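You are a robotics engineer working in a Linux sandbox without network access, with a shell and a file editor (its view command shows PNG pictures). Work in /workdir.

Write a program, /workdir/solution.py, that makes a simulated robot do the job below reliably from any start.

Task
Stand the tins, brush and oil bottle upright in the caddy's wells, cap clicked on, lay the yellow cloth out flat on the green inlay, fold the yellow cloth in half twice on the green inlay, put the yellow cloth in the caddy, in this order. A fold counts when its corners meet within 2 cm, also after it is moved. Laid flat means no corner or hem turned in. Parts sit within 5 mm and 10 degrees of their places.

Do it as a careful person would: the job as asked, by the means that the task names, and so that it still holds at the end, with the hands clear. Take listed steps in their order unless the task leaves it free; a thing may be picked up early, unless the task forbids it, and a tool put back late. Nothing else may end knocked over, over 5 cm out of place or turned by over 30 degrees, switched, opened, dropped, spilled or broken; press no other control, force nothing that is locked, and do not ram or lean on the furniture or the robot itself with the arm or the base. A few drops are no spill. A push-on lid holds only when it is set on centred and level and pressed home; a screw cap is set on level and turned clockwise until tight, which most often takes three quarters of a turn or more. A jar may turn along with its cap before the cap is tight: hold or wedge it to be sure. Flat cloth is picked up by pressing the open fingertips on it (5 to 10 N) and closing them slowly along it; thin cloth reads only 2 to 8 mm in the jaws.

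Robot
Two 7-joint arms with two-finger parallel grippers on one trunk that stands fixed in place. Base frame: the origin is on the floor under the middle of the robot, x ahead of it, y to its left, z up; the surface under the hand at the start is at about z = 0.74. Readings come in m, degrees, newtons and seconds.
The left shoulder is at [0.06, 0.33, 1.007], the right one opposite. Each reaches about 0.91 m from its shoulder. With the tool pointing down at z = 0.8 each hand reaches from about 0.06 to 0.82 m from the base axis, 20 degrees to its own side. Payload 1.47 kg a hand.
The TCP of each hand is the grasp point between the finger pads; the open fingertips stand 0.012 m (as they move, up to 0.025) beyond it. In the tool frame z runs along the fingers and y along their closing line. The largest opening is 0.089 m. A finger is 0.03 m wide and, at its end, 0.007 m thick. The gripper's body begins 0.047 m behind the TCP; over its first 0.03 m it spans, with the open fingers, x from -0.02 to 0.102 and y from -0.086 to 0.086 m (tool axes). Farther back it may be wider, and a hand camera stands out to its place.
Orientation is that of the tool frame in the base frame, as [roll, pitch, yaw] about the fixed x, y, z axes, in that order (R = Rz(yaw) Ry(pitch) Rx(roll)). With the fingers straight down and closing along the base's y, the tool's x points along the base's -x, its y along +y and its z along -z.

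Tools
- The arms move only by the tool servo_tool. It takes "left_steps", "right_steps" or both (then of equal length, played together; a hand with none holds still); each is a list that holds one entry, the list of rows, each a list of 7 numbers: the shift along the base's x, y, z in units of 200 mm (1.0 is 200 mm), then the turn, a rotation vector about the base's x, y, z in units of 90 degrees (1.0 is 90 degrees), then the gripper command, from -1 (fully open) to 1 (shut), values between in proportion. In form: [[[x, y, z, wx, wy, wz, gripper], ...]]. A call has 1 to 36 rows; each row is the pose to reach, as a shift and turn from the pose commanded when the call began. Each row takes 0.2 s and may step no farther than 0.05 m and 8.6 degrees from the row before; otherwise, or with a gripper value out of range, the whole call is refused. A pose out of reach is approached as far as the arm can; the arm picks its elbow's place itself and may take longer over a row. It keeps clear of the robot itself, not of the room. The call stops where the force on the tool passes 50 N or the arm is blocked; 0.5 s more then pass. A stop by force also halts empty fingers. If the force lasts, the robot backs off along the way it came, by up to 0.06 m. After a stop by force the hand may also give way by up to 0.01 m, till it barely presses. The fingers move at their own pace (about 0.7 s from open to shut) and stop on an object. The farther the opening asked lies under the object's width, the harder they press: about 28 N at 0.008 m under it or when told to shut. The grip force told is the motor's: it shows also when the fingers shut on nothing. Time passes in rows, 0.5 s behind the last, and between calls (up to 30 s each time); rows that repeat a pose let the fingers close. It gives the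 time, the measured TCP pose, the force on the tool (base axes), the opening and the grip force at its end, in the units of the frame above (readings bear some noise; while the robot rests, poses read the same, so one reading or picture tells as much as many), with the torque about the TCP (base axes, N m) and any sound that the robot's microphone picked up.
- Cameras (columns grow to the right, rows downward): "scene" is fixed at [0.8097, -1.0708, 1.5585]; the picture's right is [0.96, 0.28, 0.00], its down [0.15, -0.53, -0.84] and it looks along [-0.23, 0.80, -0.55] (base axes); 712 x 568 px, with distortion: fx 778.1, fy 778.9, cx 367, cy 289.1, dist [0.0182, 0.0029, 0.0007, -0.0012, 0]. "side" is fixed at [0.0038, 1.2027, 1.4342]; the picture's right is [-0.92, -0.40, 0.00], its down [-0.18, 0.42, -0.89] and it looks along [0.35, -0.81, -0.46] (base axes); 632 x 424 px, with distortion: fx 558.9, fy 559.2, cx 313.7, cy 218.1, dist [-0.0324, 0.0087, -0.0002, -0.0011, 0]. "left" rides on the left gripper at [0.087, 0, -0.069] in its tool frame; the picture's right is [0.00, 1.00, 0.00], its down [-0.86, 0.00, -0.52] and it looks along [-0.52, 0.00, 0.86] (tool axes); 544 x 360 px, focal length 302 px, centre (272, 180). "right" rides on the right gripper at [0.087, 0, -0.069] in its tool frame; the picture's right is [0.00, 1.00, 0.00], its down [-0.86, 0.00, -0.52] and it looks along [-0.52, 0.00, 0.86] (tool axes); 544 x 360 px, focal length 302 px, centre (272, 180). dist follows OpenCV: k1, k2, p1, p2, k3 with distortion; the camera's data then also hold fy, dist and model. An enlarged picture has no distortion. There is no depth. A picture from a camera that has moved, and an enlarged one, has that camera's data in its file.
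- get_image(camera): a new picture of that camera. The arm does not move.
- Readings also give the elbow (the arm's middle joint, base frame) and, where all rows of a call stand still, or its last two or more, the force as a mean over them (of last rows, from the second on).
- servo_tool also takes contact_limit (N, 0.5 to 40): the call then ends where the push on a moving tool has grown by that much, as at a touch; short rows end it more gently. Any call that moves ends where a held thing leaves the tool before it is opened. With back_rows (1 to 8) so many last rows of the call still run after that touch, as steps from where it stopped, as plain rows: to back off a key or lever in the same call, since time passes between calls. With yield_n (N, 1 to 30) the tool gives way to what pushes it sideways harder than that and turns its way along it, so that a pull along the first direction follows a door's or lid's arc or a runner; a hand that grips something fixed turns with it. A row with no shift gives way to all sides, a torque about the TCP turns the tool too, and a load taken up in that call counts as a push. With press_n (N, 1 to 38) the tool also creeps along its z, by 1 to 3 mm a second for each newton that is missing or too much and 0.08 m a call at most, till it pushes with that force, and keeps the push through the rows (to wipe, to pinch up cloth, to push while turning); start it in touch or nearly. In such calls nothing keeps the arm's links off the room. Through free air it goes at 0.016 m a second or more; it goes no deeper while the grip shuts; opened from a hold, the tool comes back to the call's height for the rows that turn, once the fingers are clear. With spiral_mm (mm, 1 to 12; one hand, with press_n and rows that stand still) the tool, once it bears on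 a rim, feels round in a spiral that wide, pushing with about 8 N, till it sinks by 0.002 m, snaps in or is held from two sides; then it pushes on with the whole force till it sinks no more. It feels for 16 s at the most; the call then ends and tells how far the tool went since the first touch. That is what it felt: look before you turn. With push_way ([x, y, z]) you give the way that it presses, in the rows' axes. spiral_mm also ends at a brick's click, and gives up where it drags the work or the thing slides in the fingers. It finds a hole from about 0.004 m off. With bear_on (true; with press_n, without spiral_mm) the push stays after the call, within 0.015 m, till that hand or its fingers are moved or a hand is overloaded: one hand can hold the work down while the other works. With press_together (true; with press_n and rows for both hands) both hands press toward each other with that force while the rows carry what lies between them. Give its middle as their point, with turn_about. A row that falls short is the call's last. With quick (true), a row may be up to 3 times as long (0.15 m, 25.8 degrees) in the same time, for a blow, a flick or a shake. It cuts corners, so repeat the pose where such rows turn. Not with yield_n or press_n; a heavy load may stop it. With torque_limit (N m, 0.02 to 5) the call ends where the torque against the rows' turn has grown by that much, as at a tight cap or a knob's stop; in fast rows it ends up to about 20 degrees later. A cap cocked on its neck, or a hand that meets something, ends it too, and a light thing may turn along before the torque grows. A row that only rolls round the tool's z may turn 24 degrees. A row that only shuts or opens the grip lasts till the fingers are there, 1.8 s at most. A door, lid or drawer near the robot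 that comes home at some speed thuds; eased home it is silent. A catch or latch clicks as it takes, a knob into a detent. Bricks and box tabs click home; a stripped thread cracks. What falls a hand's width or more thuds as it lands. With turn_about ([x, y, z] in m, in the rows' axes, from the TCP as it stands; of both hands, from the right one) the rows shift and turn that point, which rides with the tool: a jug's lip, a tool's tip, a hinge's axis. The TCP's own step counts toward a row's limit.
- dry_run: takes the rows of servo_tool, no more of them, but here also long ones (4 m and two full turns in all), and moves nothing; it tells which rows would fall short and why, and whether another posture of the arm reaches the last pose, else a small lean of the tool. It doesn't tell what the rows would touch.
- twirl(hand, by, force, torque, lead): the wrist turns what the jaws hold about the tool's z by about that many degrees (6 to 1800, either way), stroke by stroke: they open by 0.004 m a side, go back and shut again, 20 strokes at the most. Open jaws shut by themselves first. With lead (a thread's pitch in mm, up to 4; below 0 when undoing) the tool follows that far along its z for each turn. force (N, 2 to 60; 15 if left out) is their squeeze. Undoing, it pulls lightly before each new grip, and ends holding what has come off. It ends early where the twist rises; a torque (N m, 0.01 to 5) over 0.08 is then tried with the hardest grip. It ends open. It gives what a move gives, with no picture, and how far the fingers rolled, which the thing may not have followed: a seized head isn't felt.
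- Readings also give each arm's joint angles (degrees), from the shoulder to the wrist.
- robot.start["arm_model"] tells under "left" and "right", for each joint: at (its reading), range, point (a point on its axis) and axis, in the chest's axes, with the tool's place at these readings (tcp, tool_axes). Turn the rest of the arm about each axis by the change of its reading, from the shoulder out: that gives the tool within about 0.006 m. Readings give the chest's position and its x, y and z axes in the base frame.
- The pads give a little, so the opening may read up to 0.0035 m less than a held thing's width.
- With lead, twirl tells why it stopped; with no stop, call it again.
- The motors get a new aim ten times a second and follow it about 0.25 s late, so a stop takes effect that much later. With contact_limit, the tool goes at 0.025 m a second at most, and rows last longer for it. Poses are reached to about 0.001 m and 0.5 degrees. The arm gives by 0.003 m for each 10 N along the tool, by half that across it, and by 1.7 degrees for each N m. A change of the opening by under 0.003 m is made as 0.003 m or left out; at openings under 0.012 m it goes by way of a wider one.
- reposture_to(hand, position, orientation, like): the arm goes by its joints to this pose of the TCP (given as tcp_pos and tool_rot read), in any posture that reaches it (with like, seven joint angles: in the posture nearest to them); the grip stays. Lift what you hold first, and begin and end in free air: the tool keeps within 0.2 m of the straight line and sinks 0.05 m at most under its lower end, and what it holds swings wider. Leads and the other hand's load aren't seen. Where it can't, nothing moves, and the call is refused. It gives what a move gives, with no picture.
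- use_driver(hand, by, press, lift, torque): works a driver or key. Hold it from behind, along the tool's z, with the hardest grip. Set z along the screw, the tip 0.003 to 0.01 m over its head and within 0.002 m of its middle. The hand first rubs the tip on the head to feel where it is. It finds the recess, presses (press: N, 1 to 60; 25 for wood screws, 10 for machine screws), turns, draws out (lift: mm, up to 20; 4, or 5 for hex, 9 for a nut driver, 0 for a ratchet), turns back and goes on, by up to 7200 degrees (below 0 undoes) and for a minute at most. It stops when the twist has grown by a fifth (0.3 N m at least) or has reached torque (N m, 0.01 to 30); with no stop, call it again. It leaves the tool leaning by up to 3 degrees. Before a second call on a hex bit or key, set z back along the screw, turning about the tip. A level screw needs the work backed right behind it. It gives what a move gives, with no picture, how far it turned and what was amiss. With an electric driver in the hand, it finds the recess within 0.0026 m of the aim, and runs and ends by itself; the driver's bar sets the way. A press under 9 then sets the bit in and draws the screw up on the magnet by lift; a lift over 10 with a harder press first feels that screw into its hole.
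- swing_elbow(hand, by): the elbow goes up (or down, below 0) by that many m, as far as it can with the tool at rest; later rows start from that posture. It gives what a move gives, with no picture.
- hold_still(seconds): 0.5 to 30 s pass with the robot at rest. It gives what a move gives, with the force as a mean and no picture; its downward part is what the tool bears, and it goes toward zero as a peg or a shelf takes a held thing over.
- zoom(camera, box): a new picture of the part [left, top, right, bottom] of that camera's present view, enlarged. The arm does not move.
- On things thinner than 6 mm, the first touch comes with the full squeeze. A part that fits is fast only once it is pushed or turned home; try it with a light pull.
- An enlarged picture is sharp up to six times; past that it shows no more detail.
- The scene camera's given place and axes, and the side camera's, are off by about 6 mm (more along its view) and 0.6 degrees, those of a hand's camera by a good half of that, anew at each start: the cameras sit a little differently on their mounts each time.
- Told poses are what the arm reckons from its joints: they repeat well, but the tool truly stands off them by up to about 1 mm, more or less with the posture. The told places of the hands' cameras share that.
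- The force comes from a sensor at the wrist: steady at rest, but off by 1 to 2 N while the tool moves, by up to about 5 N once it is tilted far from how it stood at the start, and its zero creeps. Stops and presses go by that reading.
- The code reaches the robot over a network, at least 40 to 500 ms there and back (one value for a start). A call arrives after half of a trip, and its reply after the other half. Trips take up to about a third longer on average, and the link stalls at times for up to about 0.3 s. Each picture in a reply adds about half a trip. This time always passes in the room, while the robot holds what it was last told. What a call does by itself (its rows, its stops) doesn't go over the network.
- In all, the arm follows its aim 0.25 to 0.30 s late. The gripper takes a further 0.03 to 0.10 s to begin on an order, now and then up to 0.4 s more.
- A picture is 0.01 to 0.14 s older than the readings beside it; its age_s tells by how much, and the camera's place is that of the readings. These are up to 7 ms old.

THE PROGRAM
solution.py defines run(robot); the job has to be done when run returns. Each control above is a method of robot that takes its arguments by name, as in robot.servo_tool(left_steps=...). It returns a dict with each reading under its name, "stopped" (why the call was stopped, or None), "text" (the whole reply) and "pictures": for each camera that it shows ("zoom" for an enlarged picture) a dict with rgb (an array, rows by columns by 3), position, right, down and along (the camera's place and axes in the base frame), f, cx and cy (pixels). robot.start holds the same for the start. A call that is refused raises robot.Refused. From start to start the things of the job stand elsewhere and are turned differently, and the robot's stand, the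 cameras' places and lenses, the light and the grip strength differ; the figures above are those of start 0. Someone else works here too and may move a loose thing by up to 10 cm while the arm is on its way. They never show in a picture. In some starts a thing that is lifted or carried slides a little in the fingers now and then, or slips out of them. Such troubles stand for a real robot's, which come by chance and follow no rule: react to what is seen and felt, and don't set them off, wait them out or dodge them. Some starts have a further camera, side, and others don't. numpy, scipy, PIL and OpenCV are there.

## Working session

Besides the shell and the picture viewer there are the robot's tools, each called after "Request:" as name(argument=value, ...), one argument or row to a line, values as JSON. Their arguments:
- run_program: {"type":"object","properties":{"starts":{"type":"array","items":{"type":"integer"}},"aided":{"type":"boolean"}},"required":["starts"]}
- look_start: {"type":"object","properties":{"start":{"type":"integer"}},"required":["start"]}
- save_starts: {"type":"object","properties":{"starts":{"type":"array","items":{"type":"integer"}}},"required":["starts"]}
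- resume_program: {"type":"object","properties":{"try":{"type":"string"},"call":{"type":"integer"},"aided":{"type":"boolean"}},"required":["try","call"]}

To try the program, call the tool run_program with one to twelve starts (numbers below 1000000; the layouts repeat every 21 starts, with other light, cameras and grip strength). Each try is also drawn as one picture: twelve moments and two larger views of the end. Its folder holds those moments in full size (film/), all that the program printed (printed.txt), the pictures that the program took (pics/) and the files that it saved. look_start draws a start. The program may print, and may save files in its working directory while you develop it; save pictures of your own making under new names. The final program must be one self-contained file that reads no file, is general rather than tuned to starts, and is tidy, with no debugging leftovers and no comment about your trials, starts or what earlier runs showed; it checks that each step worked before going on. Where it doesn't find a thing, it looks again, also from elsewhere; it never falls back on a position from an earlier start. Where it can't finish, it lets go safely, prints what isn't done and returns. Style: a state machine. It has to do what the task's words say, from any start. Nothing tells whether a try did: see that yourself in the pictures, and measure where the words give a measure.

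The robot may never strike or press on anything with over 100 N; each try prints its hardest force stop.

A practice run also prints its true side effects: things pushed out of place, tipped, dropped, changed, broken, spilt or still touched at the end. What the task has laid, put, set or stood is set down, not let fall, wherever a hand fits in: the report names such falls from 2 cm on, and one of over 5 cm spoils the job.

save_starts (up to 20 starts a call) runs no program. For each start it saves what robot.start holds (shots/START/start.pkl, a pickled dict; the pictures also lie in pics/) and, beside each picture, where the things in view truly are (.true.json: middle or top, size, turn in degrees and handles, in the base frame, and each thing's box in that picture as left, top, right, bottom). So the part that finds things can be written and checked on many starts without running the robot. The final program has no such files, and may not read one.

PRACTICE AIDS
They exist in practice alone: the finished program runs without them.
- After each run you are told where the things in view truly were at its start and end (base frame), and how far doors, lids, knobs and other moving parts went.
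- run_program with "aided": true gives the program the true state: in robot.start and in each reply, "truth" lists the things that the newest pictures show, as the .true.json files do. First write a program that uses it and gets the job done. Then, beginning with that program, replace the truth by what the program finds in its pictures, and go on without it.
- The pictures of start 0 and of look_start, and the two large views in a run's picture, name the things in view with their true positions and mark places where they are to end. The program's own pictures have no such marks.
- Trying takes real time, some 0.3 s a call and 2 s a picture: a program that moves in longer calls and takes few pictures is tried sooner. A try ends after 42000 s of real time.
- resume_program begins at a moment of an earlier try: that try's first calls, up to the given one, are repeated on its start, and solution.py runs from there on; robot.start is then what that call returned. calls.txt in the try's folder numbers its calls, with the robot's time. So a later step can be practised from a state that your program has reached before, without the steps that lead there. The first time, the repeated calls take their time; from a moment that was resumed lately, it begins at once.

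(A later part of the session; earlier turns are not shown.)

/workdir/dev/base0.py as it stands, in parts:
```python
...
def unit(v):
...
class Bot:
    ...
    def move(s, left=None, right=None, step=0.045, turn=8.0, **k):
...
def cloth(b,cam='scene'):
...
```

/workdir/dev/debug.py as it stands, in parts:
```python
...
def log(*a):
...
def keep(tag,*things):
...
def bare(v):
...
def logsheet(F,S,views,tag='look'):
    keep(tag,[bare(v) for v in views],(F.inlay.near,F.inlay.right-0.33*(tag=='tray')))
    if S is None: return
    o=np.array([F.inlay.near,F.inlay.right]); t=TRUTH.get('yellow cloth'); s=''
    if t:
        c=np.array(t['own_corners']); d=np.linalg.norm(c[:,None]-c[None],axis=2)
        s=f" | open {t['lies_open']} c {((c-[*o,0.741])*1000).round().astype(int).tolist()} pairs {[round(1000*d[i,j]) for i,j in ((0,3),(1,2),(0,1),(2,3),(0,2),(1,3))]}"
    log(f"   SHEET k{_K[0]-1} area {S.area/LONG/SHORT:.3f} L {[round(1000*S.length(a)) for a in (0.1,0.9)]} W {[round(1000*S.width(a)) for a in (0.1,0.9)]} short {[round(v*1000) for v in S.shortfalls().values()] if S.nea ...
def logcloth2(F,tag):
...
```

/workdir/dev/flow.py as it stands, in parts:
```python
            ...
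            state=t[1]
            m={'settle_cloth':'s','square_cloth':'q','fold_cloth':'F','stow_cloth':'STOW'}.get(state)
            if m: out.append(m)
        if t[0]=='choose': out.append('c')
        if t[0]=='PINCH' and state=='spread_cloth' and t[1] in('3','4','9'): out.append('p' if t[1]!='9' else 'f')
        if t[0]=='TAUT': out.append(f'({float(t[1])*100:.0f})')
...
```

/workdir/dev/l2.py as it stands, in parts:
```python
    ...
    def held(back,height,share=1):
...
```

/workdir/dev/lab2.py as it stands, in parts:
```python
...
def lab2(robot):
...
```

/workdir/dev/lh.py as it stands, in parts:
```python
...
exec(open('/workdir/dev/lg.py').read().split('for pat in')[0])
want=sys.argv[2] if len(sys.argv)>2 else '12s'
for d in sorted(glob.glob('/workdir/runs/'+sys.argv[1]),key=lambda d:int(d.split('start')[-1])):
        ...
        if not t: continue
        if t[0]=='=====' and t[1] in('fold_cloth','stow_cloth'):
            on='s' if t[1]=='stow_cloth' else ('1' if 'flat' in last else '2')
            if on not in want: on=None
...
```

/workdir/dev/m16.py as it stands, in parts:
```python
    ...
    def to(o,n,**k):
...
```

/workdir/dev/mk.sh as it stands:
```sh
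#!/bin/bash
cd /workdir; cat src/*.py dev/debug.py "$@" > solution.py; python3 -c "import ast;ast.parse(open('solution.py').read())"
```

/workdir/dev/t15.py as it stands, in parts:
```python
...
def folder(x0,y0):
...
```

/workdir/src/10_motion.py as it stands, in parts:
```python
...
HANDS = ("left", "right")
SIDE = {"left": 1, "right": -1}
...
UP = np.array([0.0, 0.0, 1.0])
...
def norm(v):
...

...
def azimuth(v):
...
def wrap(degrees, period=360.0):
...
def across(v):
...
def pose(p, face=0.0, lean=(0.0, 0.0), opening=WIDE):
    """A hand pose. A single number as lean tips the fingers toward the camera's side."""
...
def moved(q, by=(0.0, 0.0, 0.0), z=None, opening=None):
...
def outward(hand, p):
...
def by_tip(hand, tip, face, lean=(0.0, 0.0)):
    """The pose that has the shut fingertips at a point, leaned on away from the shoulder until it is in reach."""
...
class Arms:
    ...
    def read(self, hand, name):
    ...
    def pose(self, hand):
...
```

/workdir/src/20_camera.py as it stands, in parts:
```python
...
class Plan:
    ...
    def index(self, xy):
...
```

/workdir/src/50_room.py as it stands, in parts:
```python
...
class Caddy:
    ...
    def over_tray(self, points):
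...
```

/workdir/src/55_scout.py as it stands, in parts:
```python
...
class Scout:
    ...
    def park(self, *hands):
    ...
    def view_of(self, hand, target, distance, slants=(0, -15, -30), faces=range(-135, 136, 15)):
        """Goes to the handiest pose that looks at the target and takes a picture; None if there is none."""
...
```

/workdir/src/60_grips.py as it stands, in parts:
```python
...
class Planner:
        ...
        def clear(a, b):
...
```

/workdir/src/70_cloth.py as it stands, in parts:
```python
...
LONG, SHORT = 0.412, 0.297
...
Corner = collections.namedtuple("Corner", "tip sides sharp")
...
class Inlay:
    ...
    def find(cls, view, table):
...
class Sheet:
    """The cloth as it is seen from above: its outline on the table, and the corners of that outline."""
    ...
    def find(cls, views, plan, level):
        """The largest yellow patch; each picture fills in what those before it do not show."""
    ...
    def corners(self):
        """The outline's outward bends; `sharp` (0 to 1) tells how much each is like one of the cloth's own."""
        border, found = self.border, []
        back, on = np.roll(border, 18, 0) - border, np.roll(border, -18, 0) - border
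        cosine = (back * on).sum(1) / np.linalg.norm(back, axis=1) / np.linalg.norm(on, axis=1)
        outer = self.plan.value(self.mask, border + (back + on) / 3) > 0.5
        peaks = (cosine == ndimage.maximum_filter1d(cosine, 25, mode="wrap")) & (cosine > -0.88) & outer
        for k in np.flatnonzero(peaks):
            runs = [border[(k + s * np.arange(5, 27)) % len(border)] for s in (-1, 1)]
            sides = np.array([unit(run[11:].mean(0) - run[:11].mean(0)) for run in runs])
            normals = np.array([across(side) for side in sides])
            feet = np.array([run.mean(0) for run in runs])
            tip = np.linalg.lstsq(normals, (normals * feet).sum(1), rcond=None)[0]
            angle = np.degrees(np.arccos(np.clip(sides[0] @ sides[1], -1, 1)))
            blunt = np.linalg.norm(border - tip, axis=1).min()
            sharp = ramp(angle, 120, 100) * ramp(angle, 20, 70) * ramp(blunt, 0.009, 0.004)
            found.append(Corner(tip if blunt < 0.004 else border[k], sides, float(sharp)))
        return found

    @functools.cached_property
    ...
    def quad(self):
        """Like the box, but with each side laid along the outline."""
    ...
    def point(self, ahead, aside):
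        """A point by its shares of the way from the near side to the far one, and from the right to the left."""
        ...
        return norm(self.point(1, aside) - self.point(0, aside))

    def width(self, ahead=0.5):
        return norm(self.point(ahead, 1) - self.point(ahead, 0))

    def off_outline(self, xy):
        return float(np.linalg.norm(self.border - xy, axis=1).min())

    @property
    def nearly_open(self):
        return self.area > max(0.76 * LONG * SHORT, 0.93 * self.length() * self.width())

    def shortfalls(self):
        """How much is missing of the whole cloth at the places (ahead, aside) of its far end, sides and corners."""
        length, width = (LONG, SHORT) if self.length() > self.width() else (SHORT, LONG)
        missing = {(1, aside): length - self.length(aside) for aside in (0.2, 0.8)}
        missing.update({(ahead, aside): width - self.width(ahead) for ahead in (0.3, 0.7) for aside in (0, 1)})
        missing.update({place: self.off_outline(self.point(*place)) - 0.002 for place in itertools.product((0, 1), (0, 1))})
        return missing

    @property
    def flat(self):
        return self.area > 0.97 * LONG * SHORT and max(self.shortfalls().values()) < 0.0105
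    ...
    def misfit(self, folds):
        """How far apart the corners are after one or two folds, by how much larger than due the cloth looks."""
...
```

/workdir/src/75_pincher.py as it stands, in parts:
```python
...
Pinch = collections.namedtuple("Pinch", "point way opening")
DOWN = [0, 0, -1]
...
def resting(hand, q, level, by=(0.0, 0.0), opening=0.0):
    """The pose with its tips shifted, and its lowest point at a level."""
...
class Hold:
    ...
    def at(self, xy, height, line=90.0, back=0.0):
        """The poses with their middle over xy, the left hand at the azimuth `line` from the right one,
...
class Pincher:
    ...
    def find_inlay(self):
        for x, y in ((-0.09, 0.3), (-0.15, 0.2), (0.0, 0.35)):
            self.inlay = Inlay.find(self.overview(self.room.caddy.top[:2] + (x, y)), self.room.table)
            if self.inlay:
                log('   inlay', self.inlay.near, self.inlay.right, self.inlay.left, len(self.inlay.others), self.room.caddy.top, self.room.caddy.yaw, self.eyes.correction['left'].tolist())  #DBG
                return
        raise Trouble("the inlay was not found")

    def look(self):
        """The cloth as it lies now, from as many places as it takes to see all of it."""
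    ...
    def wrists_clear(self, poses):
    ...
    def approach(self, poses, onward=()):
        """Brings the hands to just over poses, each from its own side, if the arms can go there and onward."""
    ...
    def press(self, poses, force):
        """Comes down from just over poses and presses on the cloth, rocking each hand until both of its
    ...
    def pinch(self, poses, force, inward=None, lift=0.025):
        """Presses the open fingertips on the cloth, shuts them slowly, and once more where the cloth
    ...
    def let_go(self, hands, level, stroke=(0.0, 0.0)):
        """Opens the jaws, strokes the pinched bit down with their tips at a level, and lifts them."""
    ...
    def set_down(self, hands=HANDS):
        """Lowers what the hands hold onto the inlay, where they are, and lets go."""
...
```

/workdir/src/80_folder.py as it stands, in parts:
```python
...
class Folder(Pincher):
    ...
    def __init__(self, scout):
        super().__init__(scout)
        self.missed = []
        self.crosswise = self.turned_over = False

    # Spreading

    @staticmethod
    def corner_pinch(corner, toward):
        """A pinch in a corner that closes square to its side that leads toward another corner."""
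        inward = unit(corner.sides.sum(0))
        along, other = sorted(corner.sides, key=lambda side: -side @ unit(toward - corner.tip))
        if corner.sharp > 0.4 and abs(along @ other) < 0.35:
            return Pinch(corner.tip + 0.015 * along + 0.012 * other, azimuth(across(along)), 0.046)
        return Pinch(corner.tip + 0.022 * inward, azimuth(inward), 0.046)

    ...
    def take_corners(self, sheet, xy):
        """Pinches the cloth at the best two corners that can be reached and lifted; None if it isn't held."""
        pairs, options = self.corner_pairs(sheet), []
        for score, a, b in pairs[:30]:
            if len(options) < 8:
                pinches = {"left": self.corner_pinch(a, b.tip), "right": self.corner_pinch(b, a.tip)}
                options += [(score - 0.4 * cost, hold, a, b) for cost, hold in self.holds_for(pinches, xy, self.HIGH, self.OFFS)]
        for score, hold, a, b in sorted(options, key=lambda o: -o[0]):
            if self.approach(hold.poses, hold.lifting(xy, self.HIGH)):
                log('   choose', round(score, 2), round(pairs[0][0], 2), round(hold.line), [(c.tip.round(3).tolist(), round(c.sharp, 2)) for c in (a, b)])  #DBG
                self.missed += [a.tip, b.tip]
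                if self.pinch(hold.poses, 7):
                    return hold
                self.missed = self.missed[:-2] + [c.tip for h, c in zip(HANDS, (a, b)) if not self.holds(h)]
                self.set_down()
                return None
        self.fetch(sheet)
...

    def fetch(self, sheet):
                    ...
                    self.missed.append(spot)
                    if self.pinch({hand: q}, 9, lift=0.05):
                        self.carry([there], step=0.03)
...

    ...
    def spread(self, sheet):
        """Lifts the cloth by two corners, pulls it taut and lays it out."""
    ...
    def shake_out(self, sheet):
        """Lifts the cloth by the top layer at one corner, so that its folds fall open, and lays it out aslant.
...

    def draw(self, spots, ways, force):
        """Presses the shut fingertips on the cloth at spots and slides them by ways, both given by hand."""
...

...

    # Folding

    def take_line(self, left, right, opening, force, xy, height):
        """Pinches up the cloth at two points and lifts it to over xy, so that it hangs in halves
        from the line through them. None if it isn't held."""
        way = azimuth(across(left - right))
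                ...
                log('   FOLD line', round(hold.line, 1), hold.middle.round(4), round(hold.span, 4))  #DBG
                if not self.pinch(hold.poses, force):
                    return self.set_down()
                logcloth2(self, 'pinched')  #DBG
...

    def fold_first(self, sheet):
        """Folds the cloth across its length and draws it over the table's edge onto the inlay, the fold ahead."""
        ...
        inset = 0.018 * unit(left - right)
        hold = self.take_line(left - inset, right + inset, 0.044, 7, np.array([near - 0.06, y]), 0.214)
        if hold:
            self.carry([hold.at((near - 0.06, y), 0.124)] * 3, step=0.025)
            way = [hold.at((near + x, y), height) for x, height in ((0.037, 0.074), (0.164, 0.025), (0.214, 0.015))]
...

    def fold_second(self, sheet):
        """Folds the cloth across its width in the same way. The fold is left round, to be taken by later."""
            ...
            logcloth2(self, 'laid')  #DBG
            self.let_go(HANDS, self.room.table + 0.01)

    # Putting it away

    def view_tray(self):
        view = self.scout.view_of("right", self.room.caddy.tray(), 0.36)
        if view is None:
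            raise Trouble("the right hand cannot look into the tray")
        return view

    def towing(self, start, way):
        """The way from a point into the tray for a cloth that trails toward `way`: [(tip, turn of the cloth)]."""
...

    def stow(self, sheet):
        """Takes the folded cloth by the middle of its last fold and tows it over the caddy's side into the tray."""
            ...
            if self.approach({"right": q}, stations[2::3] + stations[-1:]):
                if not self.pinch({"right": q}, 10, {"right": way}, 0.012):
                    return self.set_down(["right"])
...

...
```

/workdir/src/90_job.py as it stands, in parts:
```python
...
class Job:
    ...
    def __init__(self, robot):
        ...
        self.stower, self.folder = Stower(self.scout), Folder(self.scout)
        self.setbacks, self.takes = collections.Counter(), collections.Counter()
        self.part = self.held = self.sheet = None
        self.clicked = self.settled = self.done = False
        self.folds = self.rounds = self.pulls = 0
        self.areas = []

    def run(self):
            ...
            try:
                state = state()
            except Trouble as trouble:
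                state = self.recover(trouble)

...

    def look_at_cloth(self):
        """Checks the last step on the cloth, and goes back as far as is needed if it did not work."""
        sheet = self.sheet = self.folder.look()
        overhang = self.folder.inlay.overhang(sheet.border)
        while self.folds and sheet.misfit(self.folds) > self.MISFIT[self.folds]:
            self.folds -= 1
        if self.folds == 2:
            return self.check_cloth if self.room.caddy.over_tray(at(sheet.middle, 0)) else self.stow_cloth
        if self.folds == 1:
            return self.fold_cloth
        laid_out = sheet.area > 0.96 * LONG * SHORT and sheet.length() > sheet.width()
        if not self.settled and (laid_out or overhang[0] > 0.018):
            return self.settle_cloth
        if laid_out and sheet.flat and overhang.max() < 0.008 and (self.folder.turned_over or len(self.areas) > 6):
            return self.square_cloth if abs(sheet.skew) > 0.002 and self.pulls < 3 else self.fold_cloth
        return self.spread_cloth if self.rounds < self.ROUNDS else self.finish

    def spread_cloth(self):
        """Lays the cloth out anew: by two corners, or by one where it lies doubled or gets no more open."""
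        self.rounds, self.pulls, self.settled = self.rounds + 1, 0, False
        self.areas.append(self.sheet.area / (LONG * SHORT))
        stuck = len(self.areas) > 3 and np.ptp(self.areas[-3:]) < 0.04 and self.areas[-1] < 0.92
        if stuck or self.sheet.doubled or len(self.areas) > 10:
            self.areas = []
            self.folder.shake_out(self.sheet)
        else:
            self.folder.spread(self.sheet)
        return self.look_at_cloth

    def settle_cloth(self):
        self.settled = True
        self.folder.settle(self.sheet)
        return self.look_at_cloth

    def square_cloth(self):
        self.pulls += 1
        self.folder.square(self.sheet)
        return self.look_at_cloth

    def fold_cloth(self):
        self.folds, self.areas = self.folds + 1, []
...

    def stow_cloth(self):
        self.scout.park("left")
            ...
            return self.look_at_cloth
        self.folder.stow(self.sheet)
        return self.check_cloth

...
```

```bash
cd /workdir; python3 - <<'EOF'
def sub(p,old,new):
    s=open(p).read(); assert s.count(old)==1,(p,old,s.count(old)); open(p,'w').write(s.replace(old,new))
def between(p,a,b,new):
    s=open(p).read(); i=s.index(a); j=s.index(b,i); open(p,'w').write(s[:i]+new+s[j:])
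C='src/70_cloth.py'; F='src/80_folder.py'; P='src/75_pincher.py'; J='src/90_job.py'
sub(C,'''            found.append(Corner(tip if blunt < 0.004 else border[k], sides, float(sharp)))
        return found
''','''            found.append(self.squared(Corner(tip if blunt < 0.004 else border[k], sides, float(sharp))))
        return found

    def squared(self, corner):
        """A corner of the nearly open cloth that is only rounded off, taken as if it were whole."""
        k = np.argmin(np.linalg.norm(self.quad - corner.tip, axis=1))
        if corner.sharp < 0.8 and self.nearly_open and norm(self.quad[k] - corner.tip) < 0.019:
            return Corner(self.quad[k], np.array([unit(self.quad[(k + s) % 4] - self.quad[k]) for s in (-1, 1)]), 0.8)
        return corner
''')
between(C,'    def shortfalls(self):','    @property\n    def skew','''    def shortfalls(self):
        """How much is missing of the whole cloth's length and width, and at its corners beyond a mere curl."""
        return ([LONG - self.length(aside) for aside in (0.2, 0.8)] + [SHORT - self.width(ahead) for ahead in (0.3, 0.7)]
                + [self.off_outline(corner) - 0.005 for corner in self.quad])

    @property
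    def flat(self):
        return self.area > 0.97 * LONG * SHORT and max(self.shortfalls()) < 0.0105

''')
sub('dev/debug.py','S.shortfalls().values()','S.shortfalls()')
sub(F,"Pinch(corner.tip + 0.015 * along + 0.012 * other, azimuth(across(along)), 0.046)","Pinch(corner.tip + 0.016 * along + 0.0105 * other, azimuth(across(along)), 0.043)")
sub(F,"if self.pinch(hold.poses, 7):","if self.pinch(hold.poses, 6):")
sub(F,"self.pinch({hand: q}, 9, lift=0.05)","self.pinch({hand: q}, 8, lift=0.05)")
between(F,'    def draw(self, spots','    # Folding','''    def touch(self, spots, ways, force):
        """Presses the shut fingertips on the cloth at spots from which they can slide on by ways, both given by hand.
        Returns the reading that stands for the force, or None if they cannot get there."""
        table, ends = self.room.table, {}
        for h, spot in spots.items():
            out = outward(h, spot)
            ends[h] = resting(h, by_tip(h, at(spot + ways[h], table), out + wrap(azimuth(ways[h]) - out, 180)), table)
        poses = {h: moved(q, at(-ways[h], 0)) for h, q in ends.items()}
        return self.press(poses, force) if self.wrists_clear(ends) and self.approach(poses, [ends]) else None

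    def slide(self, ways, reading):
        """Slides the pressing fingertips by ways and lifts them."""
        arms = self.arms
        arms.move({h: [moved(arms.pose(h), at(way, 0))] * 3 for h, way in ways.items()},
                  step=max(0.002, *(norm(way) / 10 for way in ways.values())), press_n=reading, push_way=DOWN)
        arms.move({h: [moved(arms.pose(h), 0.04 * UP)] for h in ways})

    def draw(self, choices, ways, force):
        """Draws the cloth by ways with the fingertips, at the first choice of spots that they can get to."""
        for spots in choices:
            reading = self.touch(spots, ways, force)
            if reading:
                return self.slide(ways, reading)

    def settle(self, sheet):
        """Draws the cloth by its far end till all of it is on the inlay."""
        near, right, left = self.inlay.overhang(sheet.border)
        ends = {h: sheet.border[np.argmax(sheet.border @ (1, SIDE[h]))] for h in HANDS}
        by = np.array([0.07 if near > 0.018 else max(near + 0.008, 0.004), max(right + 0.006, 0) - max(left + 0.006, 0)])
        log('   SETTLE', by.round(4))  #DBG
        self.draw([{h: end - (back, 0.024 * SIDE[h]) for h, end in ends.items()} for back in np.arange(0.035, 0.13, 0.015)],
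                  {h: by for h in HANDS}, 6)

    def smooth(self, sheet):
        """Strokes outward just over each corner, which opens one that is turned up, and presses it down."""
        arms = self.arms
        for ahead in (1, 0):
            corners = {h: sheet.point(ahead, (1 + SIDE[h]) / 2) for h in HANDS}
            outs = {h: unit(unit(tip - sheet.point(1 - ahead, (1 + SIDE[h]) / 2)) + unit(tip - sheet.point(ahead, 0.5)))
                    for h, tip in corners.items()}
            for length in (0.044, 0.034):
                reading = self.touch({h: corners[h] - 0.055 * outs[h] for h in HANDS}, {h: length * outs[h] for h in HANDS}, 3.5)
                if reading:
                    arms.move({h: [moved(arms.pose(h), at(by * outs[h], 0.0032)) for by in (0, length)] for h in HANDS}, step=0.008)
                    self.slide({h: np.zeros(2) for h in HANDS}, reading + 2)
                    logcloth2(self, 'stroked')  #DBG
                    break

    def square(self, sheet):
        """Pulls the shorter diagonal of the flat cloth out, so that its corners stand square."""
        choices = [{h: sheet.point(far if SIDE[h] * sheet.skew < 0 else 0.08, 0.5 + 0.42 * SIDE[h]) for h in HANDS}
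                   for far in (0.92, 0.88, 0.84)]
        pull = unit(choices[0]["left"] - choices[0]["right"]) * (0.0055 + abs(sheet.skew) / 1.1)
        log('   SQUARE', round(sheet.skew * 1000, 1))  #DBG
        self.draw(choices, {h: SIDE[h] * pull / 2 for h in HANDS}, 7)

''')
sub(F,'''    def take_line(self, left, right, opening, force, xy, height):
        """Pinches up the cloth at two points and lifts it to over xy, so that it hangs in halves
        from the line through them. None if it isn't held."""''','''    def take_line(self, left, right, opening, force, xy, height, thickness=0.0):
        """Pinches up the cloth at two points and lifts it to over xy, so that it hangs in halves
        from the line through them. None if the jaws don't hold so thick a fold of it."""''')
sub(F,'''                if not self.pinch(hold.poses, force):
                    return self.set_down()''','''                if not self.pinch(hold.poses, force, lift=0.015) or min(map(self.arms.width, HANDS)) < thickness:
                    return self.set_down()''')
sub(F,"    def fold_first(self, sheet):","    def fold_first(self, sheet, force):")
sub(F,"right + inset, 0.044, 7, np.array","right + inset, 0.044, force, np.array")
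between(F,'    def fold_second(self, sheet):','        if hold:\n            for height','''    def flatter_side(self, sheet):
        """The side (1 left, -1 right) where the once folded cloth's corners stand up less.
        Seen from over the other side, they seem to lie the farther out, the higher they stand."""
        level, aside, widths = self.room.table + 0.002, unit(sheet.point(0, 1) - sheet.point(0, 0)), {}
        self.scout.park("right")
        for side in (1, -1):
            view = self.scout.view_of("left", at(sheet.point(0, 0.5 - 0.45 * side), level), 0.37, (0, -8), (0,))
            seen = view and Sheet.find([view], sheet.plan, level)
            keep('side', [bare(view)], (self.inlay.near, self.inlay.right))  #DBG
            if seen:
                widths[side] = np.ptp(seen.border[np.abs((seen.border - sheet.point(0, 0.5)) @ across(aside)) < 0.03] @ aside)
        log('   SIDES', {side: round(1000 * w, 1) for side, w in widths.items()})  #DBG
        return min(widths, key=widths.get, default=1)

    def fold_second(self, sheet, force):
        """Folds the cloth across its width in the same way, with the flatter corners on top.
        The fold is left round, to be taken by later."""
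        near, y = self.inlay.near, self.inlay.right + 0.23
        self.top = self.flatter_side(sheet)
        far_end, near_end = (sheet.point(ahead, 0.5 + 0.01 * self.top) for ahead in (1, 0))
        line = unit(far_end - near_end)
        points = (far_end - 0.04 * line, near_end + 0.018 * line)[::self.top]
        hold = self.take_line(*points, 0.056, force, np.array([near - 0.01, y]), 0.16, 0.0028)
''')
sub(F,'''            self.let_go(HANDS, self.room.table + 0.01)

''','''            self.let_go(HANDS, self.room.table + 0.01)

    def press_corners(self, sheet):
        """Presses down the four corners of the twice folded cloth."""
        hand = "right" if self.top > 0 else "left"
        corner = sheet.point(0, (1 + SIDE[hand]) / 2)
        inward = unit(unit(sheet.point(1, (1 + SIDE[hand]) / 2) - corner) + unit(sheet.point(0, 0.5) - corner))
        self.scout.park(*(h for h in HANDS if h != hand))
        self.draw([{hand: corner + 0.02 * inward}], {hand: -1e-4 * inward}, 6)

''')
sub(F,"        self.crosswise = self.turned_over = False\n\n    # Spreading","        self.crosswise = self.turned_over = False\n        self.top = 1\n\n    # Spreading")
sub(F,'self.pinch({"right": q}, 10, {"right": way}, 0.012)','self.pinch({"right": q}, force, {"right": way}, 0.012)')
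sub(F,"    def stow(self, sheet):","    def stow(self, sheet, force):")
sub(P,'''            if self.inlay:
''','''            if self.inlay:
                caddy = self.room.caddy
                self.inlay.right = max(self.inlay.right, *(caddy.point(*caddy.HALF * (s, 1))[1] + 0.005 for s in (-1, 1)))
''')
between(J,'    def look_at_cloth(self):','    def stow_cloth(self):','''    def look_at_cloth(self):
        """Checks the last step on the cloth, and goes back as far as is needed if it did not work."""
        sheet = self.sheet = self.folder.look()
        while self.folds and sheet.misfit(self.folds) > self.MISFIT[self.folds]:
            self.folds -= 1
        if self.rounds > self.ROUNDS:
            return self.finish
        if self.folds == 2 and self.room.caddy.over_tray(at(sheet.middle, 0)):
            return self.check_cloth
        if self.folds == 2:
            return self.stow_cloth if self.tries[self.press_cloth] else self.press_cloth
        return self.fold_cloth_again if self.folds == 1 else self.judge_cloth

    def judge_cloth(self):
        """What the unfolded cloth needs to lie flat and square on the inlay."""
        sheet, overhang = self.sheet, self.folder.inlay.overhang(self.sheet.border)
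        laid_out = sheet.area > 0.96 * LONG * SHORT and sheet.length() > sheet.width()
        if not self.tries[self.settle_cloth] and (overhang[0] > 0.018 or laid_out and overhang.max() > 0.002):
            return self.settle_cloth
        if laid_out and (self.folder.turned_over or len(self.areas) > 6) and overhang.max() < 0.008:
            if not self.tries[self.smooth_cloth]:
                return self.smooth_cloth
            if sheet.flat:
                return self.square_cloth if abs(sheet.skew) > 0.002 and self.tries[self.square_cloth] < 3 else self.fold_cloth
        return self.spread_cloth

    def spread_cloth(self):
        """Lays the cloth out anew: by two corners, or by one where it lies doubled or gets no more open."""
        self.rounds += 1
        self.tries.clear()
        self.areas.append(self.sheet.area / (LONG * SHORT))
        stuck = len(self.areas) > 3 and np.ptp(self.areas[-3:]) < 0.04 and self.areas[-1] < 0.92
        if stuck or self.sheet.doubled or len(self.areas) > 10:
            self.areas = []
            self.folder.shake_out(self.sheet)
        else:
            self.folder.spread(self.sheet)
        return self.look_at_cloth

    def settle_cloth(self):
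        self.folder.settle(self.sheet)
        return self.look_at_cloth

    def smooth_cloth(self):
        self.folder.smooth(self.sheet)
        return self.look_at_cloth

    def square_cloth(self):
        self.folder.square(self.sheet)
        return self.look_at_cloth

    def pinch_force(self, state):
        """A light press, under which the layers stay together; a firmer one each time that it has not held."""
        self.rounds += self.tries[state] > 1
        return min(3 + 1.5 * self.tries[state], 10)

    def fold_cloth(self):
        self.folds, self.areas = 1, []
        self.folder.fold_first(self.sheet, self.pinch_force(self.fold_cloth) + 1)
        return self.look_at_cloth

    def fold_cloth_again(self):
        self.folds = 2
        self.folder.fold_second(self.sheet, self.pinch_force(self.fold_cloth_again))
        return self.look_at_cloth

    def press_cloth(self):
        self.folder.press_corners(self.sheet)
        return self.look_at_cloth

''')
sub(J,"self.folder.stow(self.sheet)","self.folder.stow(self.sheet, self.pinch_force(self.stow_cloth) + 0.5)")
sub(J,'''        self.setbacks, self.takes = collections.Counter(), collections.Counter()''','''        self.setbacks, self.takes, self.tries = (collections.Counter() for _ in range(3))''')
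sub(J,"self.clicked = self.settled = self.done = False","self.clicked = self.done = False")
sub(J,"self.folds = self.rounds = self.pulls = 0","self.folds = self.rounds = 0")
sub(J,'''            try:
                state = state()''','''            self.tries[state] += 1
            try:
                state = state()''')
EOF
sed -i "s/'settle_cloth':'s',/'settle_cloth':'s','smooth_cloth':'m','fold_cloth_again':'G','press_cloth':'i',/; s/t\[1\] in('3','4','9'): out.append('p' if t\[1\]!='9' else 'f')/t[1] in('3','4','8','9'): out.append('p' if t[1] in '34' else 'f')/" dev/flow.py
sed -i "s/t\[1\] in('fold_cloth','stow_cloth')/t[1] in('fold_cloth','stow_cloth','fold_cloth_again','press_cloth')/; s/on='s' if t\[1\]=='stow_cloth' else ('1' if 'flat' in last else '2')/on={'stow_cloth':'s','fold_cloth':'1','fold_cloth_again':'2','press_cloth':'i'}[t[1]]/; s/else '12s'/else '12is'/" dev/lh.py
echo "        if on and t[0]=='SIDES': print('   ',l.strip())" >> dev/lh.py
grep -n "SHEET k1[0-2] \|^===== .*cloth" runs/061_start7/log.txt | tail -12 | cut -c1-60; sed -n 96,110p src/75_pincher.py
```

```text
686:===== look_at_cloth None 397
694:===== square_cloth None 402
705:===== look_at_cloth None 409
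712:   SHEET k10 area 1.012 L [418, 413] W [296, 296] short 
713:===== fold_cloth None 414
749:===== look_at_cloth None 434
755:   SHEET k11 area 0.511 L [208, 207] W [299, 299] short 
756:===== fold_cloth None 438
788:===== look_at_cloth None 457
795:   SHEET k12 area 0.268 L [162, 149] W [211, 210] short 
796:===== stow_cloth None 462
832:===== check_cloth None 485
            sheet = Sheet.find(views, plan, level) or sheet
        logsheet(self, sheet, views)  #DBG
        return sheet

    def trails(self):
        """Whether the scene camera shows cloth at the table's edge."""
        inlay, view = self.inlay, self.eyes.look("scene")
        strip = Plan((inlay.near - 0.05, inlay.right - 0.02), (inlay.near + 0.005, inlay.left + 0.02), 0.004)
        return cloth_coloured(strip.lay(view, self.room.table)[0] * (view.grey.mean() / view.grey)).sum() > 12

    def wrists_clear(self, poses):
        return all(norm(q[4:6]) < 50 and self.room.clearance(*wrist_spheres(h, q)) > 0.01 for h, q in poses.items())

    def stances(self, hand, pinch, turn=0.0, offs=(0,)):
        """Poses for a pinch with their costs, cheapest first; the hand has to be free to turn on by `turn`."""
```

```bash
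cd /workdir; python3 - <<'EOF'
def sub(p,old,new):
    s=open(p).read(); assert s.count(old)==1,(p,old,s.count(old)); open(p,'w').write(s.replace(old,new))
sub('src/80_folder.py','''        self.draw([{h: end - (back, 0.024 * SIDE[h]) for h, end in ends.items()} for back in np.arange(0.035, 0.13, 0.015)],
                  {h: by for h in HANDS}, 6)''','''        self.draw([{h: end + inset * unit(sheet.middle - end) for h, end in ends.items()} for inset in np.arange(0.035, 0.13, 0.015)],
                  {h: by for h in HANDS}, 6)''')
EOF
cat > dev/m20.py <<'EOF'
def run(robot):
    v,J,A,F=lab2(robot)
    if v['do']=='smooth':
        S=F.look(); F.smooth(S); S=F.look(); F.square(S); S=F.look(); F.settle(S); F.look(); return
    J.folds=v['folds']; J.get_ready=lambda:J.look_at_cloth; J.ROUNDS=0; J.spread_cloth=lambda:None; J.run()
EOF
cat > dev/jobs.txt <<'EOF'
dict(run='061_start7',call=435,do='job',folds=1)
dict(run='061_start7',call=435,do='smooth')
EOF
: > dev/variant.txt; dev/mk.sh dev/lab2.py dev/m20.py
```

```text
(no output)
```

Request:
resume_program(
  try="061_start7",
  call=435,
  aided=true,
)

```text
start 7: the program ran to its end; ended at 879 s after 48 calls; force stops 0; side effects: none; picture: runs/071_start7/film.png
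truly, at the start (base frame, m): polish tin middle [0.439, -0.23, 0.762], turned -92.0 degrees; wax tin middle [0.479, -0.295, 0.762], turned -85.0 degrees; oil bottle middle [0.433, -0.451, 0.782], turned 28.0 degrees; dusting brush middle [0.497, -0.063, 0.748], turned -4.0 degrees; black bottle cap middle [0.446, -0.369, 0.749], turned 129.0 degrees; yellow cloth middle [0.687, -0.032, 0.758], its own corners [[0.623, 0.007, 0.741], [0.565, -0.059, 0.748], [0.799, -0.102, 0.741], [0.744, 0.098, 0.741]], 28% lying open; green inlay top [0.688, 0.177, 0.74], turned -90.0 degrees; caddy top [0.648, -0.288, 0.745], turned -90.0 degrees; blue t-shirt middle [0.595, 0.332, 0.762], its own corners (two of the hem, then the upper outer ends) [[0.544, 0.309, 0.743], [0.599, 0.338, 0.742], [0.627, 0.27, 0.741], [0.551, 0.447, 0.741]], the middle of its top edge [0.64, 0.367, 0.742], 22% lying open; caddy middle [0.648, -0.32, 0.753], turned -90.0 degrees
truly, at the end (base frame, m): polish tin middle [0.559, -0.42, 0.767], turned -92.0 degrees; wax tin middle [0.628, -0.419, 0.767], turned -86.0 degrees; oil bottle middle [0.691, -0.419, 0.787], turned 28.0 degrees; dusting brush middle [0.746, -0.418, 0.789], turned -75.0 degrees; black bottle cap middle [0.691, -0.419, 0.822], turned -119.0 degrees; yellow cloth middle [0.534, 0.002, 0.746], its own corners [[0.384, -0.068, 0.742], [0.381, -0.097, 0.746], [0.504, 0.15, 0.741], [0.53, 0.149, 0.746]], 40% lying open; green inlay top [0.688, 0.177, 0.74], turned -90.0 degrees; caddy top [0.648, -0.288, 0.745], turned -90.0 degrees; caddy middle [0.648, -0.321, 0.753], turned -90.0 degrees
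```

Request:
resume_program(
  try="061_start7",
  call=435,
  aided=true,
)

```text
start 7: the program ran to its end; ended at 883 s after 52 calls; force stops 0; side effects: none; picture: runs/072_start7/film.png
truly, at the start (base frame, m): polish tin middle [0.439, -0.23, 0.762], turned -92.0 degrees; wax tin middle [0.479, -0.295, 0.762], turned -85.0 degrees; oil bottle middle [0.433, -0.451, 0.782], turned 28.0 degrees; dusting brush middle [0.497, -0.063, 0.748], turned -4.0 degrees; black bottle cap middle [0.446, -0.369, 0.749], turned 129.0 degrees; yellow cloth middle [0.687, -0.032, 0.758], its own corners [[0.623, 0.007, 0.741], [0.565, -0.059, 0.748], [0.799, -0.102, 0.741], [0.744, 0.098, 0.741]], 28% lying open; green inlay top [0.688, 0.177, 0.74], turned -90.0 degrees; caddy top [0.648, -0.288, 0.745], turned -90.0 degrees; blue t-shirt middle [0.595, 0.332, 0.762], its own corners (two of the hem, then the upper outer ends) [[0.544, 0.309, 0.743], [0.599, 0.338, 0.742], [0.627, 0.27, 0.741], [0.551, 0.447, 0.741]], the middle of its top edge [0.64, 0.367, 0.742], 22% lying open; caddy middle [0.648, -0.32, 0.753], turned -90.0 degrees
truly, at the end (base frame, m): polish tin middle [0.559, -0.42, 0.767], turned -92.0 degrees; wax tin middle [0.628, -0.419, 0.767], turned -86.0 degrees; oil bottle middle [0.691, -0.419, 0.787], turned 28.0 degrees; dusting brush middle [0.746, -0.418, 0.789], turned -75.0 degrees; black bottle cap middle [0.691, -0.419, 0.822], turned -119.0 degrees; yellow cloth middle [0.545, 0.055, 0.742], its own corners [[0.448, -0.096, 0.741], [0.443, 0.199, 0.741], [0.448, 0.203, 0.753], [0.446, -0.09, 0.745]], 51% lying open; green inlay top [0.688, 0.177, 0.74], turned -90.0 degrees; caddy top [0.648, -0.288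, 0.745], turned -90.0 degrees; caddy middle [0.648, -0.321, 0.753], turned -90.0 degrees
```

```bash
cd /workdir; grep -vE "^#|press (left|right)|kept" runs/071_start7/log.txt | cut -c1-260; grep -E "^#" runs/071_start7/log.txt | sed -n '12,42p' | cut -c1-300
```

```text
JOB {'run': '061_start7', 'call': 435, 'do': 'job', 'folds': 1}
   inlay 0.40900000000000003 -0.179 0.242 0 [0.64730875, -0.32131159, 0.76726461] 0.08808636124743491 [0.003311109148757016, -0.0031430152142124515, -0.004173937760497233, 0.0014736953335817188, 0.0006588728311184239, -0.00033277116634028566]
   caddy [0.64730875, -0.32131159, 0.76726461] 0.08808636124743491 1.0 [-0.00222695, 0.00337502, 0.00148308, -0.00331806, 0.00049499, -0.00303368]
===== <lambda> None 0
===== look_at_cloth None 0
   SHEET k0 area 0.513 L [207, 208] W [301, 299] short  over [-26, -56, -61] | open 0.5 c [[33, 59, 0], [27, 353, 1], [30, 354, 13], [29, 67, 5]] pairs [10, 12, 294, 287, 295, 286]
===== fold_cloth_again None 5
   SIDES {1: np.float64(303.7), -1: np.float64(302.1)}
   FOLD line 180.7 [0.5287 0.0255] 0.1363
   PINCH 4.5 [0.0112, 0.0108] [[0.696, 23.998, 0.292, 0.056], [0.696, -11.999, -0.146, 0.056]]
    pinched [[39, 77, 0], [30, 332, 0], [31, 332, 12], [35, 84, 5]] tips [[53, 203, 20], [187, 205, 17]]
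    laid [[-67, 113, -54], [-46, 83, -66], [26, 330, 0], [51, 329, 2]] tips [[145, 298, 17], [146, 162, 13]]
===== look_at_cloth None 32
   SHEET k3 area 0.337 L [184, 210] W [276, 235] short  over [50, -42, -92] | open 0.37 c [[-59, 113, -59], [-43, 83, -67], [26, 330, 0], [49, 328, 4]] pairs [249, 265, 35, 23, 240, 271]
===== judge_cloth None 37
===== settle_cloth None 37
   SETTLE [0.07 0.  ]
===== look_at_cloth None 44
   SHEET k4 area 0.406 L [236, 164] W [294, 312] short  over [28, -41, -91] | open 0.4 c [[-25, 111, 1], [-28, 82, 5], [95, 329, 0], [121, 328, 5]] pairs [262, 276, 29, 26, 249, 288]
===== judge_cloth None 48
===== <lambda> None 48
#12 servo_tool t=815.5 real3  n15 L[0.452, 0.0248, 0.7964][1, 24, 0] F[-0.1, 1.0, -0.4] w0.056 g0.1 n15 R[0.6011, 0.0261, 0.7949][1, -12, 0] F[-0.1, 0.5, 0.4] w0.056 g0.1
#13 servo_tool t=816.7 real1  n2 L[0.4522, 0.0252, 0.7801][1, 24, 1] F[-0.7, 1.3, -0.2] w0.056 g0.2 n2 R[0.6015, 0.0271, 0.7786][1, -12, 0] F[0.3, 0.2, 0.3] w0.056 g0.0
#14 servo_tool t=817.6 real1  n1 L[0.4521, 0.024, 0.7712][1, 24, 1] F[-0.6, 0.8, 0.1] w0.056 g0.0 n1 R[0.6017, 0.0261, 0.7705][1, -12, 0] F[0.2, 0.2, 0.2] w0.056 g0.2
#15 servo_tool t=819.1 real6 {'press_n': 4.55, 'push_way': [0, 0, -1]} n4 L[0.4526, 0.0234, 0.7678][1, 24, 0] F[-1.4, 1.2, 4.8] w0.0564 g0.6 n4 R[0.6022, 0.0265, 0.7655][1, -12, 0] F[-0.8, -0.1, 4.6] w0.056 g1.0
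#16 servo_tool t=820.6 real6 {'press_n': 4.55, 'push_way': [0, 0, -1]} n4 L[0.4526, 0.0241, 0.7682][1, 24, -1] F[-0.3, 1.6, 4.0] w0.056 g0.8 n4 R[0.6022, 0.0264, 0.7655][1, -12, 0] F[-0.1, 0.4, 3.6] w0.056 g0.9
#17 servo_tool t=822.1 real6 {'press_n': 4.55, 'push_way': [0, 0, -1]} n4 L[0.4526, 0.024, 0.7682][1, 24, -1] F[-0.3, 1.7, 4.0] w0.056 g0.2 n4 R[0.6024, 0.0266, 0.7656][1, -12, 0] F[-0.5, 0.0, 3.8] w0.056 g0.5
#18 servo_tool t=823.6 real6 {'press_n': 4.55, 'push_way': [0, 0, -1]} n4 L[0.4527, 0.0237, 0.7681][1, 24, 0] F[-0.6, 2.0, 5.1] w0.0564 g0.7 n4 R[0.6022, 0.0265, 0.7656][1, -12, 0] F[0.1, 0.4, 3.8] w0.056 g0.5
#19 servo_tool t=825.1 real6 {'press_n': 4.55, 'push_way': [0, 0, -1]} n4 L[0.4525, 0.0239, 0.7683][1, 24, -1] F[-0.2, 1.4, 3.9] w0.056 g0.7 n4 R[0.6022, 0.0265, 0.7655][1, -12, 0] F[-0.3, -0.1, 5.2] w0.056 g0.6
#20 servo_tool t=826.6 real6 {'press_n': 4.55, 'push_way': [0, 0, -1]} n4 L[0.4522, 0.0234, 0.7682][1, 24, 0] F[-0.7, 1.8, 3.8] w0.056 g0.6 n4 R[0.6024, 0.0267, 0.7655][1, -12, 0] F[-0.7, -0.6, 5.3] w0.056 g0.7
#21 servo_tool t=828.1 real6 {'press_n': 4.55, 'push_way': [0, 0, -1]} n4 L[0.4527, 0.0236, 0.7681][1, 24, -1] F[-0.4, 1.0, 3.6] w0.056 g0.3 n4 R[0.6024, 0.0266, 0.7655][1, -12, 0] F[-0.5, 0.3, 5.2] w0.056 g0.8
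#22 servo_tool t=831.2 real17 {'press_n': 4.55, 'push_way': [0, 0, -1]} n11 L[0.4531, 0.024, 0.7706][0, 24, -1] F[-0.2, 1.6, 3.5] w0.0112 g28.1 n11 R[0.6028, 0.0264, 0.7688][0, -12, 0] F[-0.7, 0.0, 5.2] w0.0112 g27.6
#23 servo_tool t=832.6 real7 {'press_n': 3, 'push_way': [0, 0, -1]} n3 L[0.4531, 0.0239, 0.7706][0, 24, -1] F[-0.2, 1.7, 3.6] w0.0112 g27.6 n3 R[0.6023, 0.0267, 0.7686][0, -12, 0] F[0.3, -0.5, 3.1] w0.0112 g28.0
#24 servo_tool t=833.7 real5  n2 L[0.4519, 0.024, 0.7835][0, 24, -1] F[-0.5, 1.1, -0.4] w0.0112 g28.4 n2 R[0.6007, 0.0259, 0.7815][0, -12, 0] F[0.1, 0.1, -0.3] w0.0108 g27.6
#25 get_image t=None real1 {'camera': 'scene'}
#26 servo_tool t=840.7 real26  n26 L[0.3984, 0.1297, 0.923][-90, 0, -24] F[-0.5, -2.2, 0.0] w0.0029 g4.9 n26 R[0.3994, -0.0219, 0.9251][-90, 0, 12] F[0.2, 2.1, -0.7] w0.0104 g26.9
#27 servo_tool t=843.0 real9  n4 L[0.3256, 0.1287, 0.9233][-90, -15, -24] F[0.1, -2.8, -0.5] w0.0029 g5.5 n4 R[0.325, -0.0228, 0.9234][-90, -15, 12] F[-1.1, 1.9, -0.7] w0.0104 g26.3
#28 servo_tool t=844.9 real8  n6 L[0.3245, 0.129, 0.8117][-90, -15, -24] F[-0.1, -2.4, 0.4] w0.0029 g4.7 n6 R[0.3247, -0.0222, 0.8143][-90, -15, 12] F[-0.6, 1.8, -0.6] w0.0104 g26.4
#29 servo_tool t=848.6 real18  n15 L[0.5606, 0.1289, 0.7789][-90, -15, -24] F[-0.2, -2.5, 0.6] w0.0029 g5.1 n15 R[0.5608, -0.0219, 0.7773][-90, -15, 12] F[-0.4, 2.1, -0.6] w0.0104 g26.4
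#30 get_image t=None real1 {'camera': 'scene'}
#31 servo_tool t=850.0 real3  n1 L[0.5608, 0.1292, 0.7787][-90, -15, -24] F[-0.5, -1.5, 0.1] w0.014 g0.0 n1 R[0.5604, -0.022, 0.7772][-90, -15, 12] F[-0.6, 1.4, -0.5] w0.0144 g0.0
#32 servo_tool t=851.7 real6  n5 L[0.5601, 0.1284, 0.8332][-90, -15, -24] F[-0.2, -1.7, -0.2] w0.02 g0.1 n5 R[0.5605, -0.0223, 0.8321][-90, -15, 12] F[-0.9, 1.0, -0.7] w0.0204 g0.1
#33 servo_tool t=857.8 real4  n24 L[0.5428, 0.017, 1.0901][-11, 25, -3] F[-0.7, 1.0, -0.5] w0.0809 g0.0 n24 R[0.385, -0.3351, 1.0551][-11, -2, 2] F[0.3, 0.4, 0.0] w0.0803 g0.1
#34 servo_tool t=859.1 real1  n3 L[0.5411, 0.0007, 1.119][0, 31, 0] F[-0.7, 1.7, -0.3] w0.0888 g0.0 n3 R[0.3603, -0.3803, 1.0803][0, 0, 0] F[0.6, -0.3, 0.2] w0.0864 g0.0
#35 servo_tool t=860.0 real1  n1 L[0.5401, 0.0021, 1.1177][0, 31, 0] F[-0.4, 1.5, -0.2] w0.0888 g0.1
#36 get_image t=None real0 {'camera': 'left'}
#37 zoom t=None real1 {'camera': 'left', 'box': [146, 170, 387, 329]}
#38 dry_run t=None real0 every row is in reach
#39 servo_tool t=864.7 real2  n15 L[0.5573, 0.1163, 0.7951][0, 0, 0] F[0.0, -0.3, -0.4] w0.0 g21.0 n15 R[0.5352, -0.0253, 0.7962][0, 0, 0] F[0.3, 0.6, 0.0] w0.0 g23.6
#40 servo_tool t=865.8 real2  n2 L[0.5562, 0.1161, 0.7793][0, 0, 0] F[0.1, -0.3, -0.5] w0.0 g21.2 n2 R[0.5344, -0.0274, 0.778][0, 0, 0] F[0.7, -0.2, 0.4] w0.0 g22.2
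#41 servo_tool t=866.8 real3  n1 L[0.5563, 0.1169, 0.7704][0, 0, 0] F[0.1, -0.4, -0.7] w0.0 g21.2 n1 R[0.5351, -0.0268, 0.7706][0, 0, 0] F[0.7, 0.2, 0.1] w0.0 g22.8
#42 servo_tool t=868.3 real6 {'press_n': 5.95, 'push_way': [0, 0, -1]} n4 L[0.5577, 0.1166, 0.7667][0, 0, 0] F[-1.0, 0.6, 6.0] w0.0 g21.7 n4 R[0.5353, -0.0255, 0.7673][0, 0, 0] F[-0.6, 0.1, 5.2] w0.0 g22.4
```

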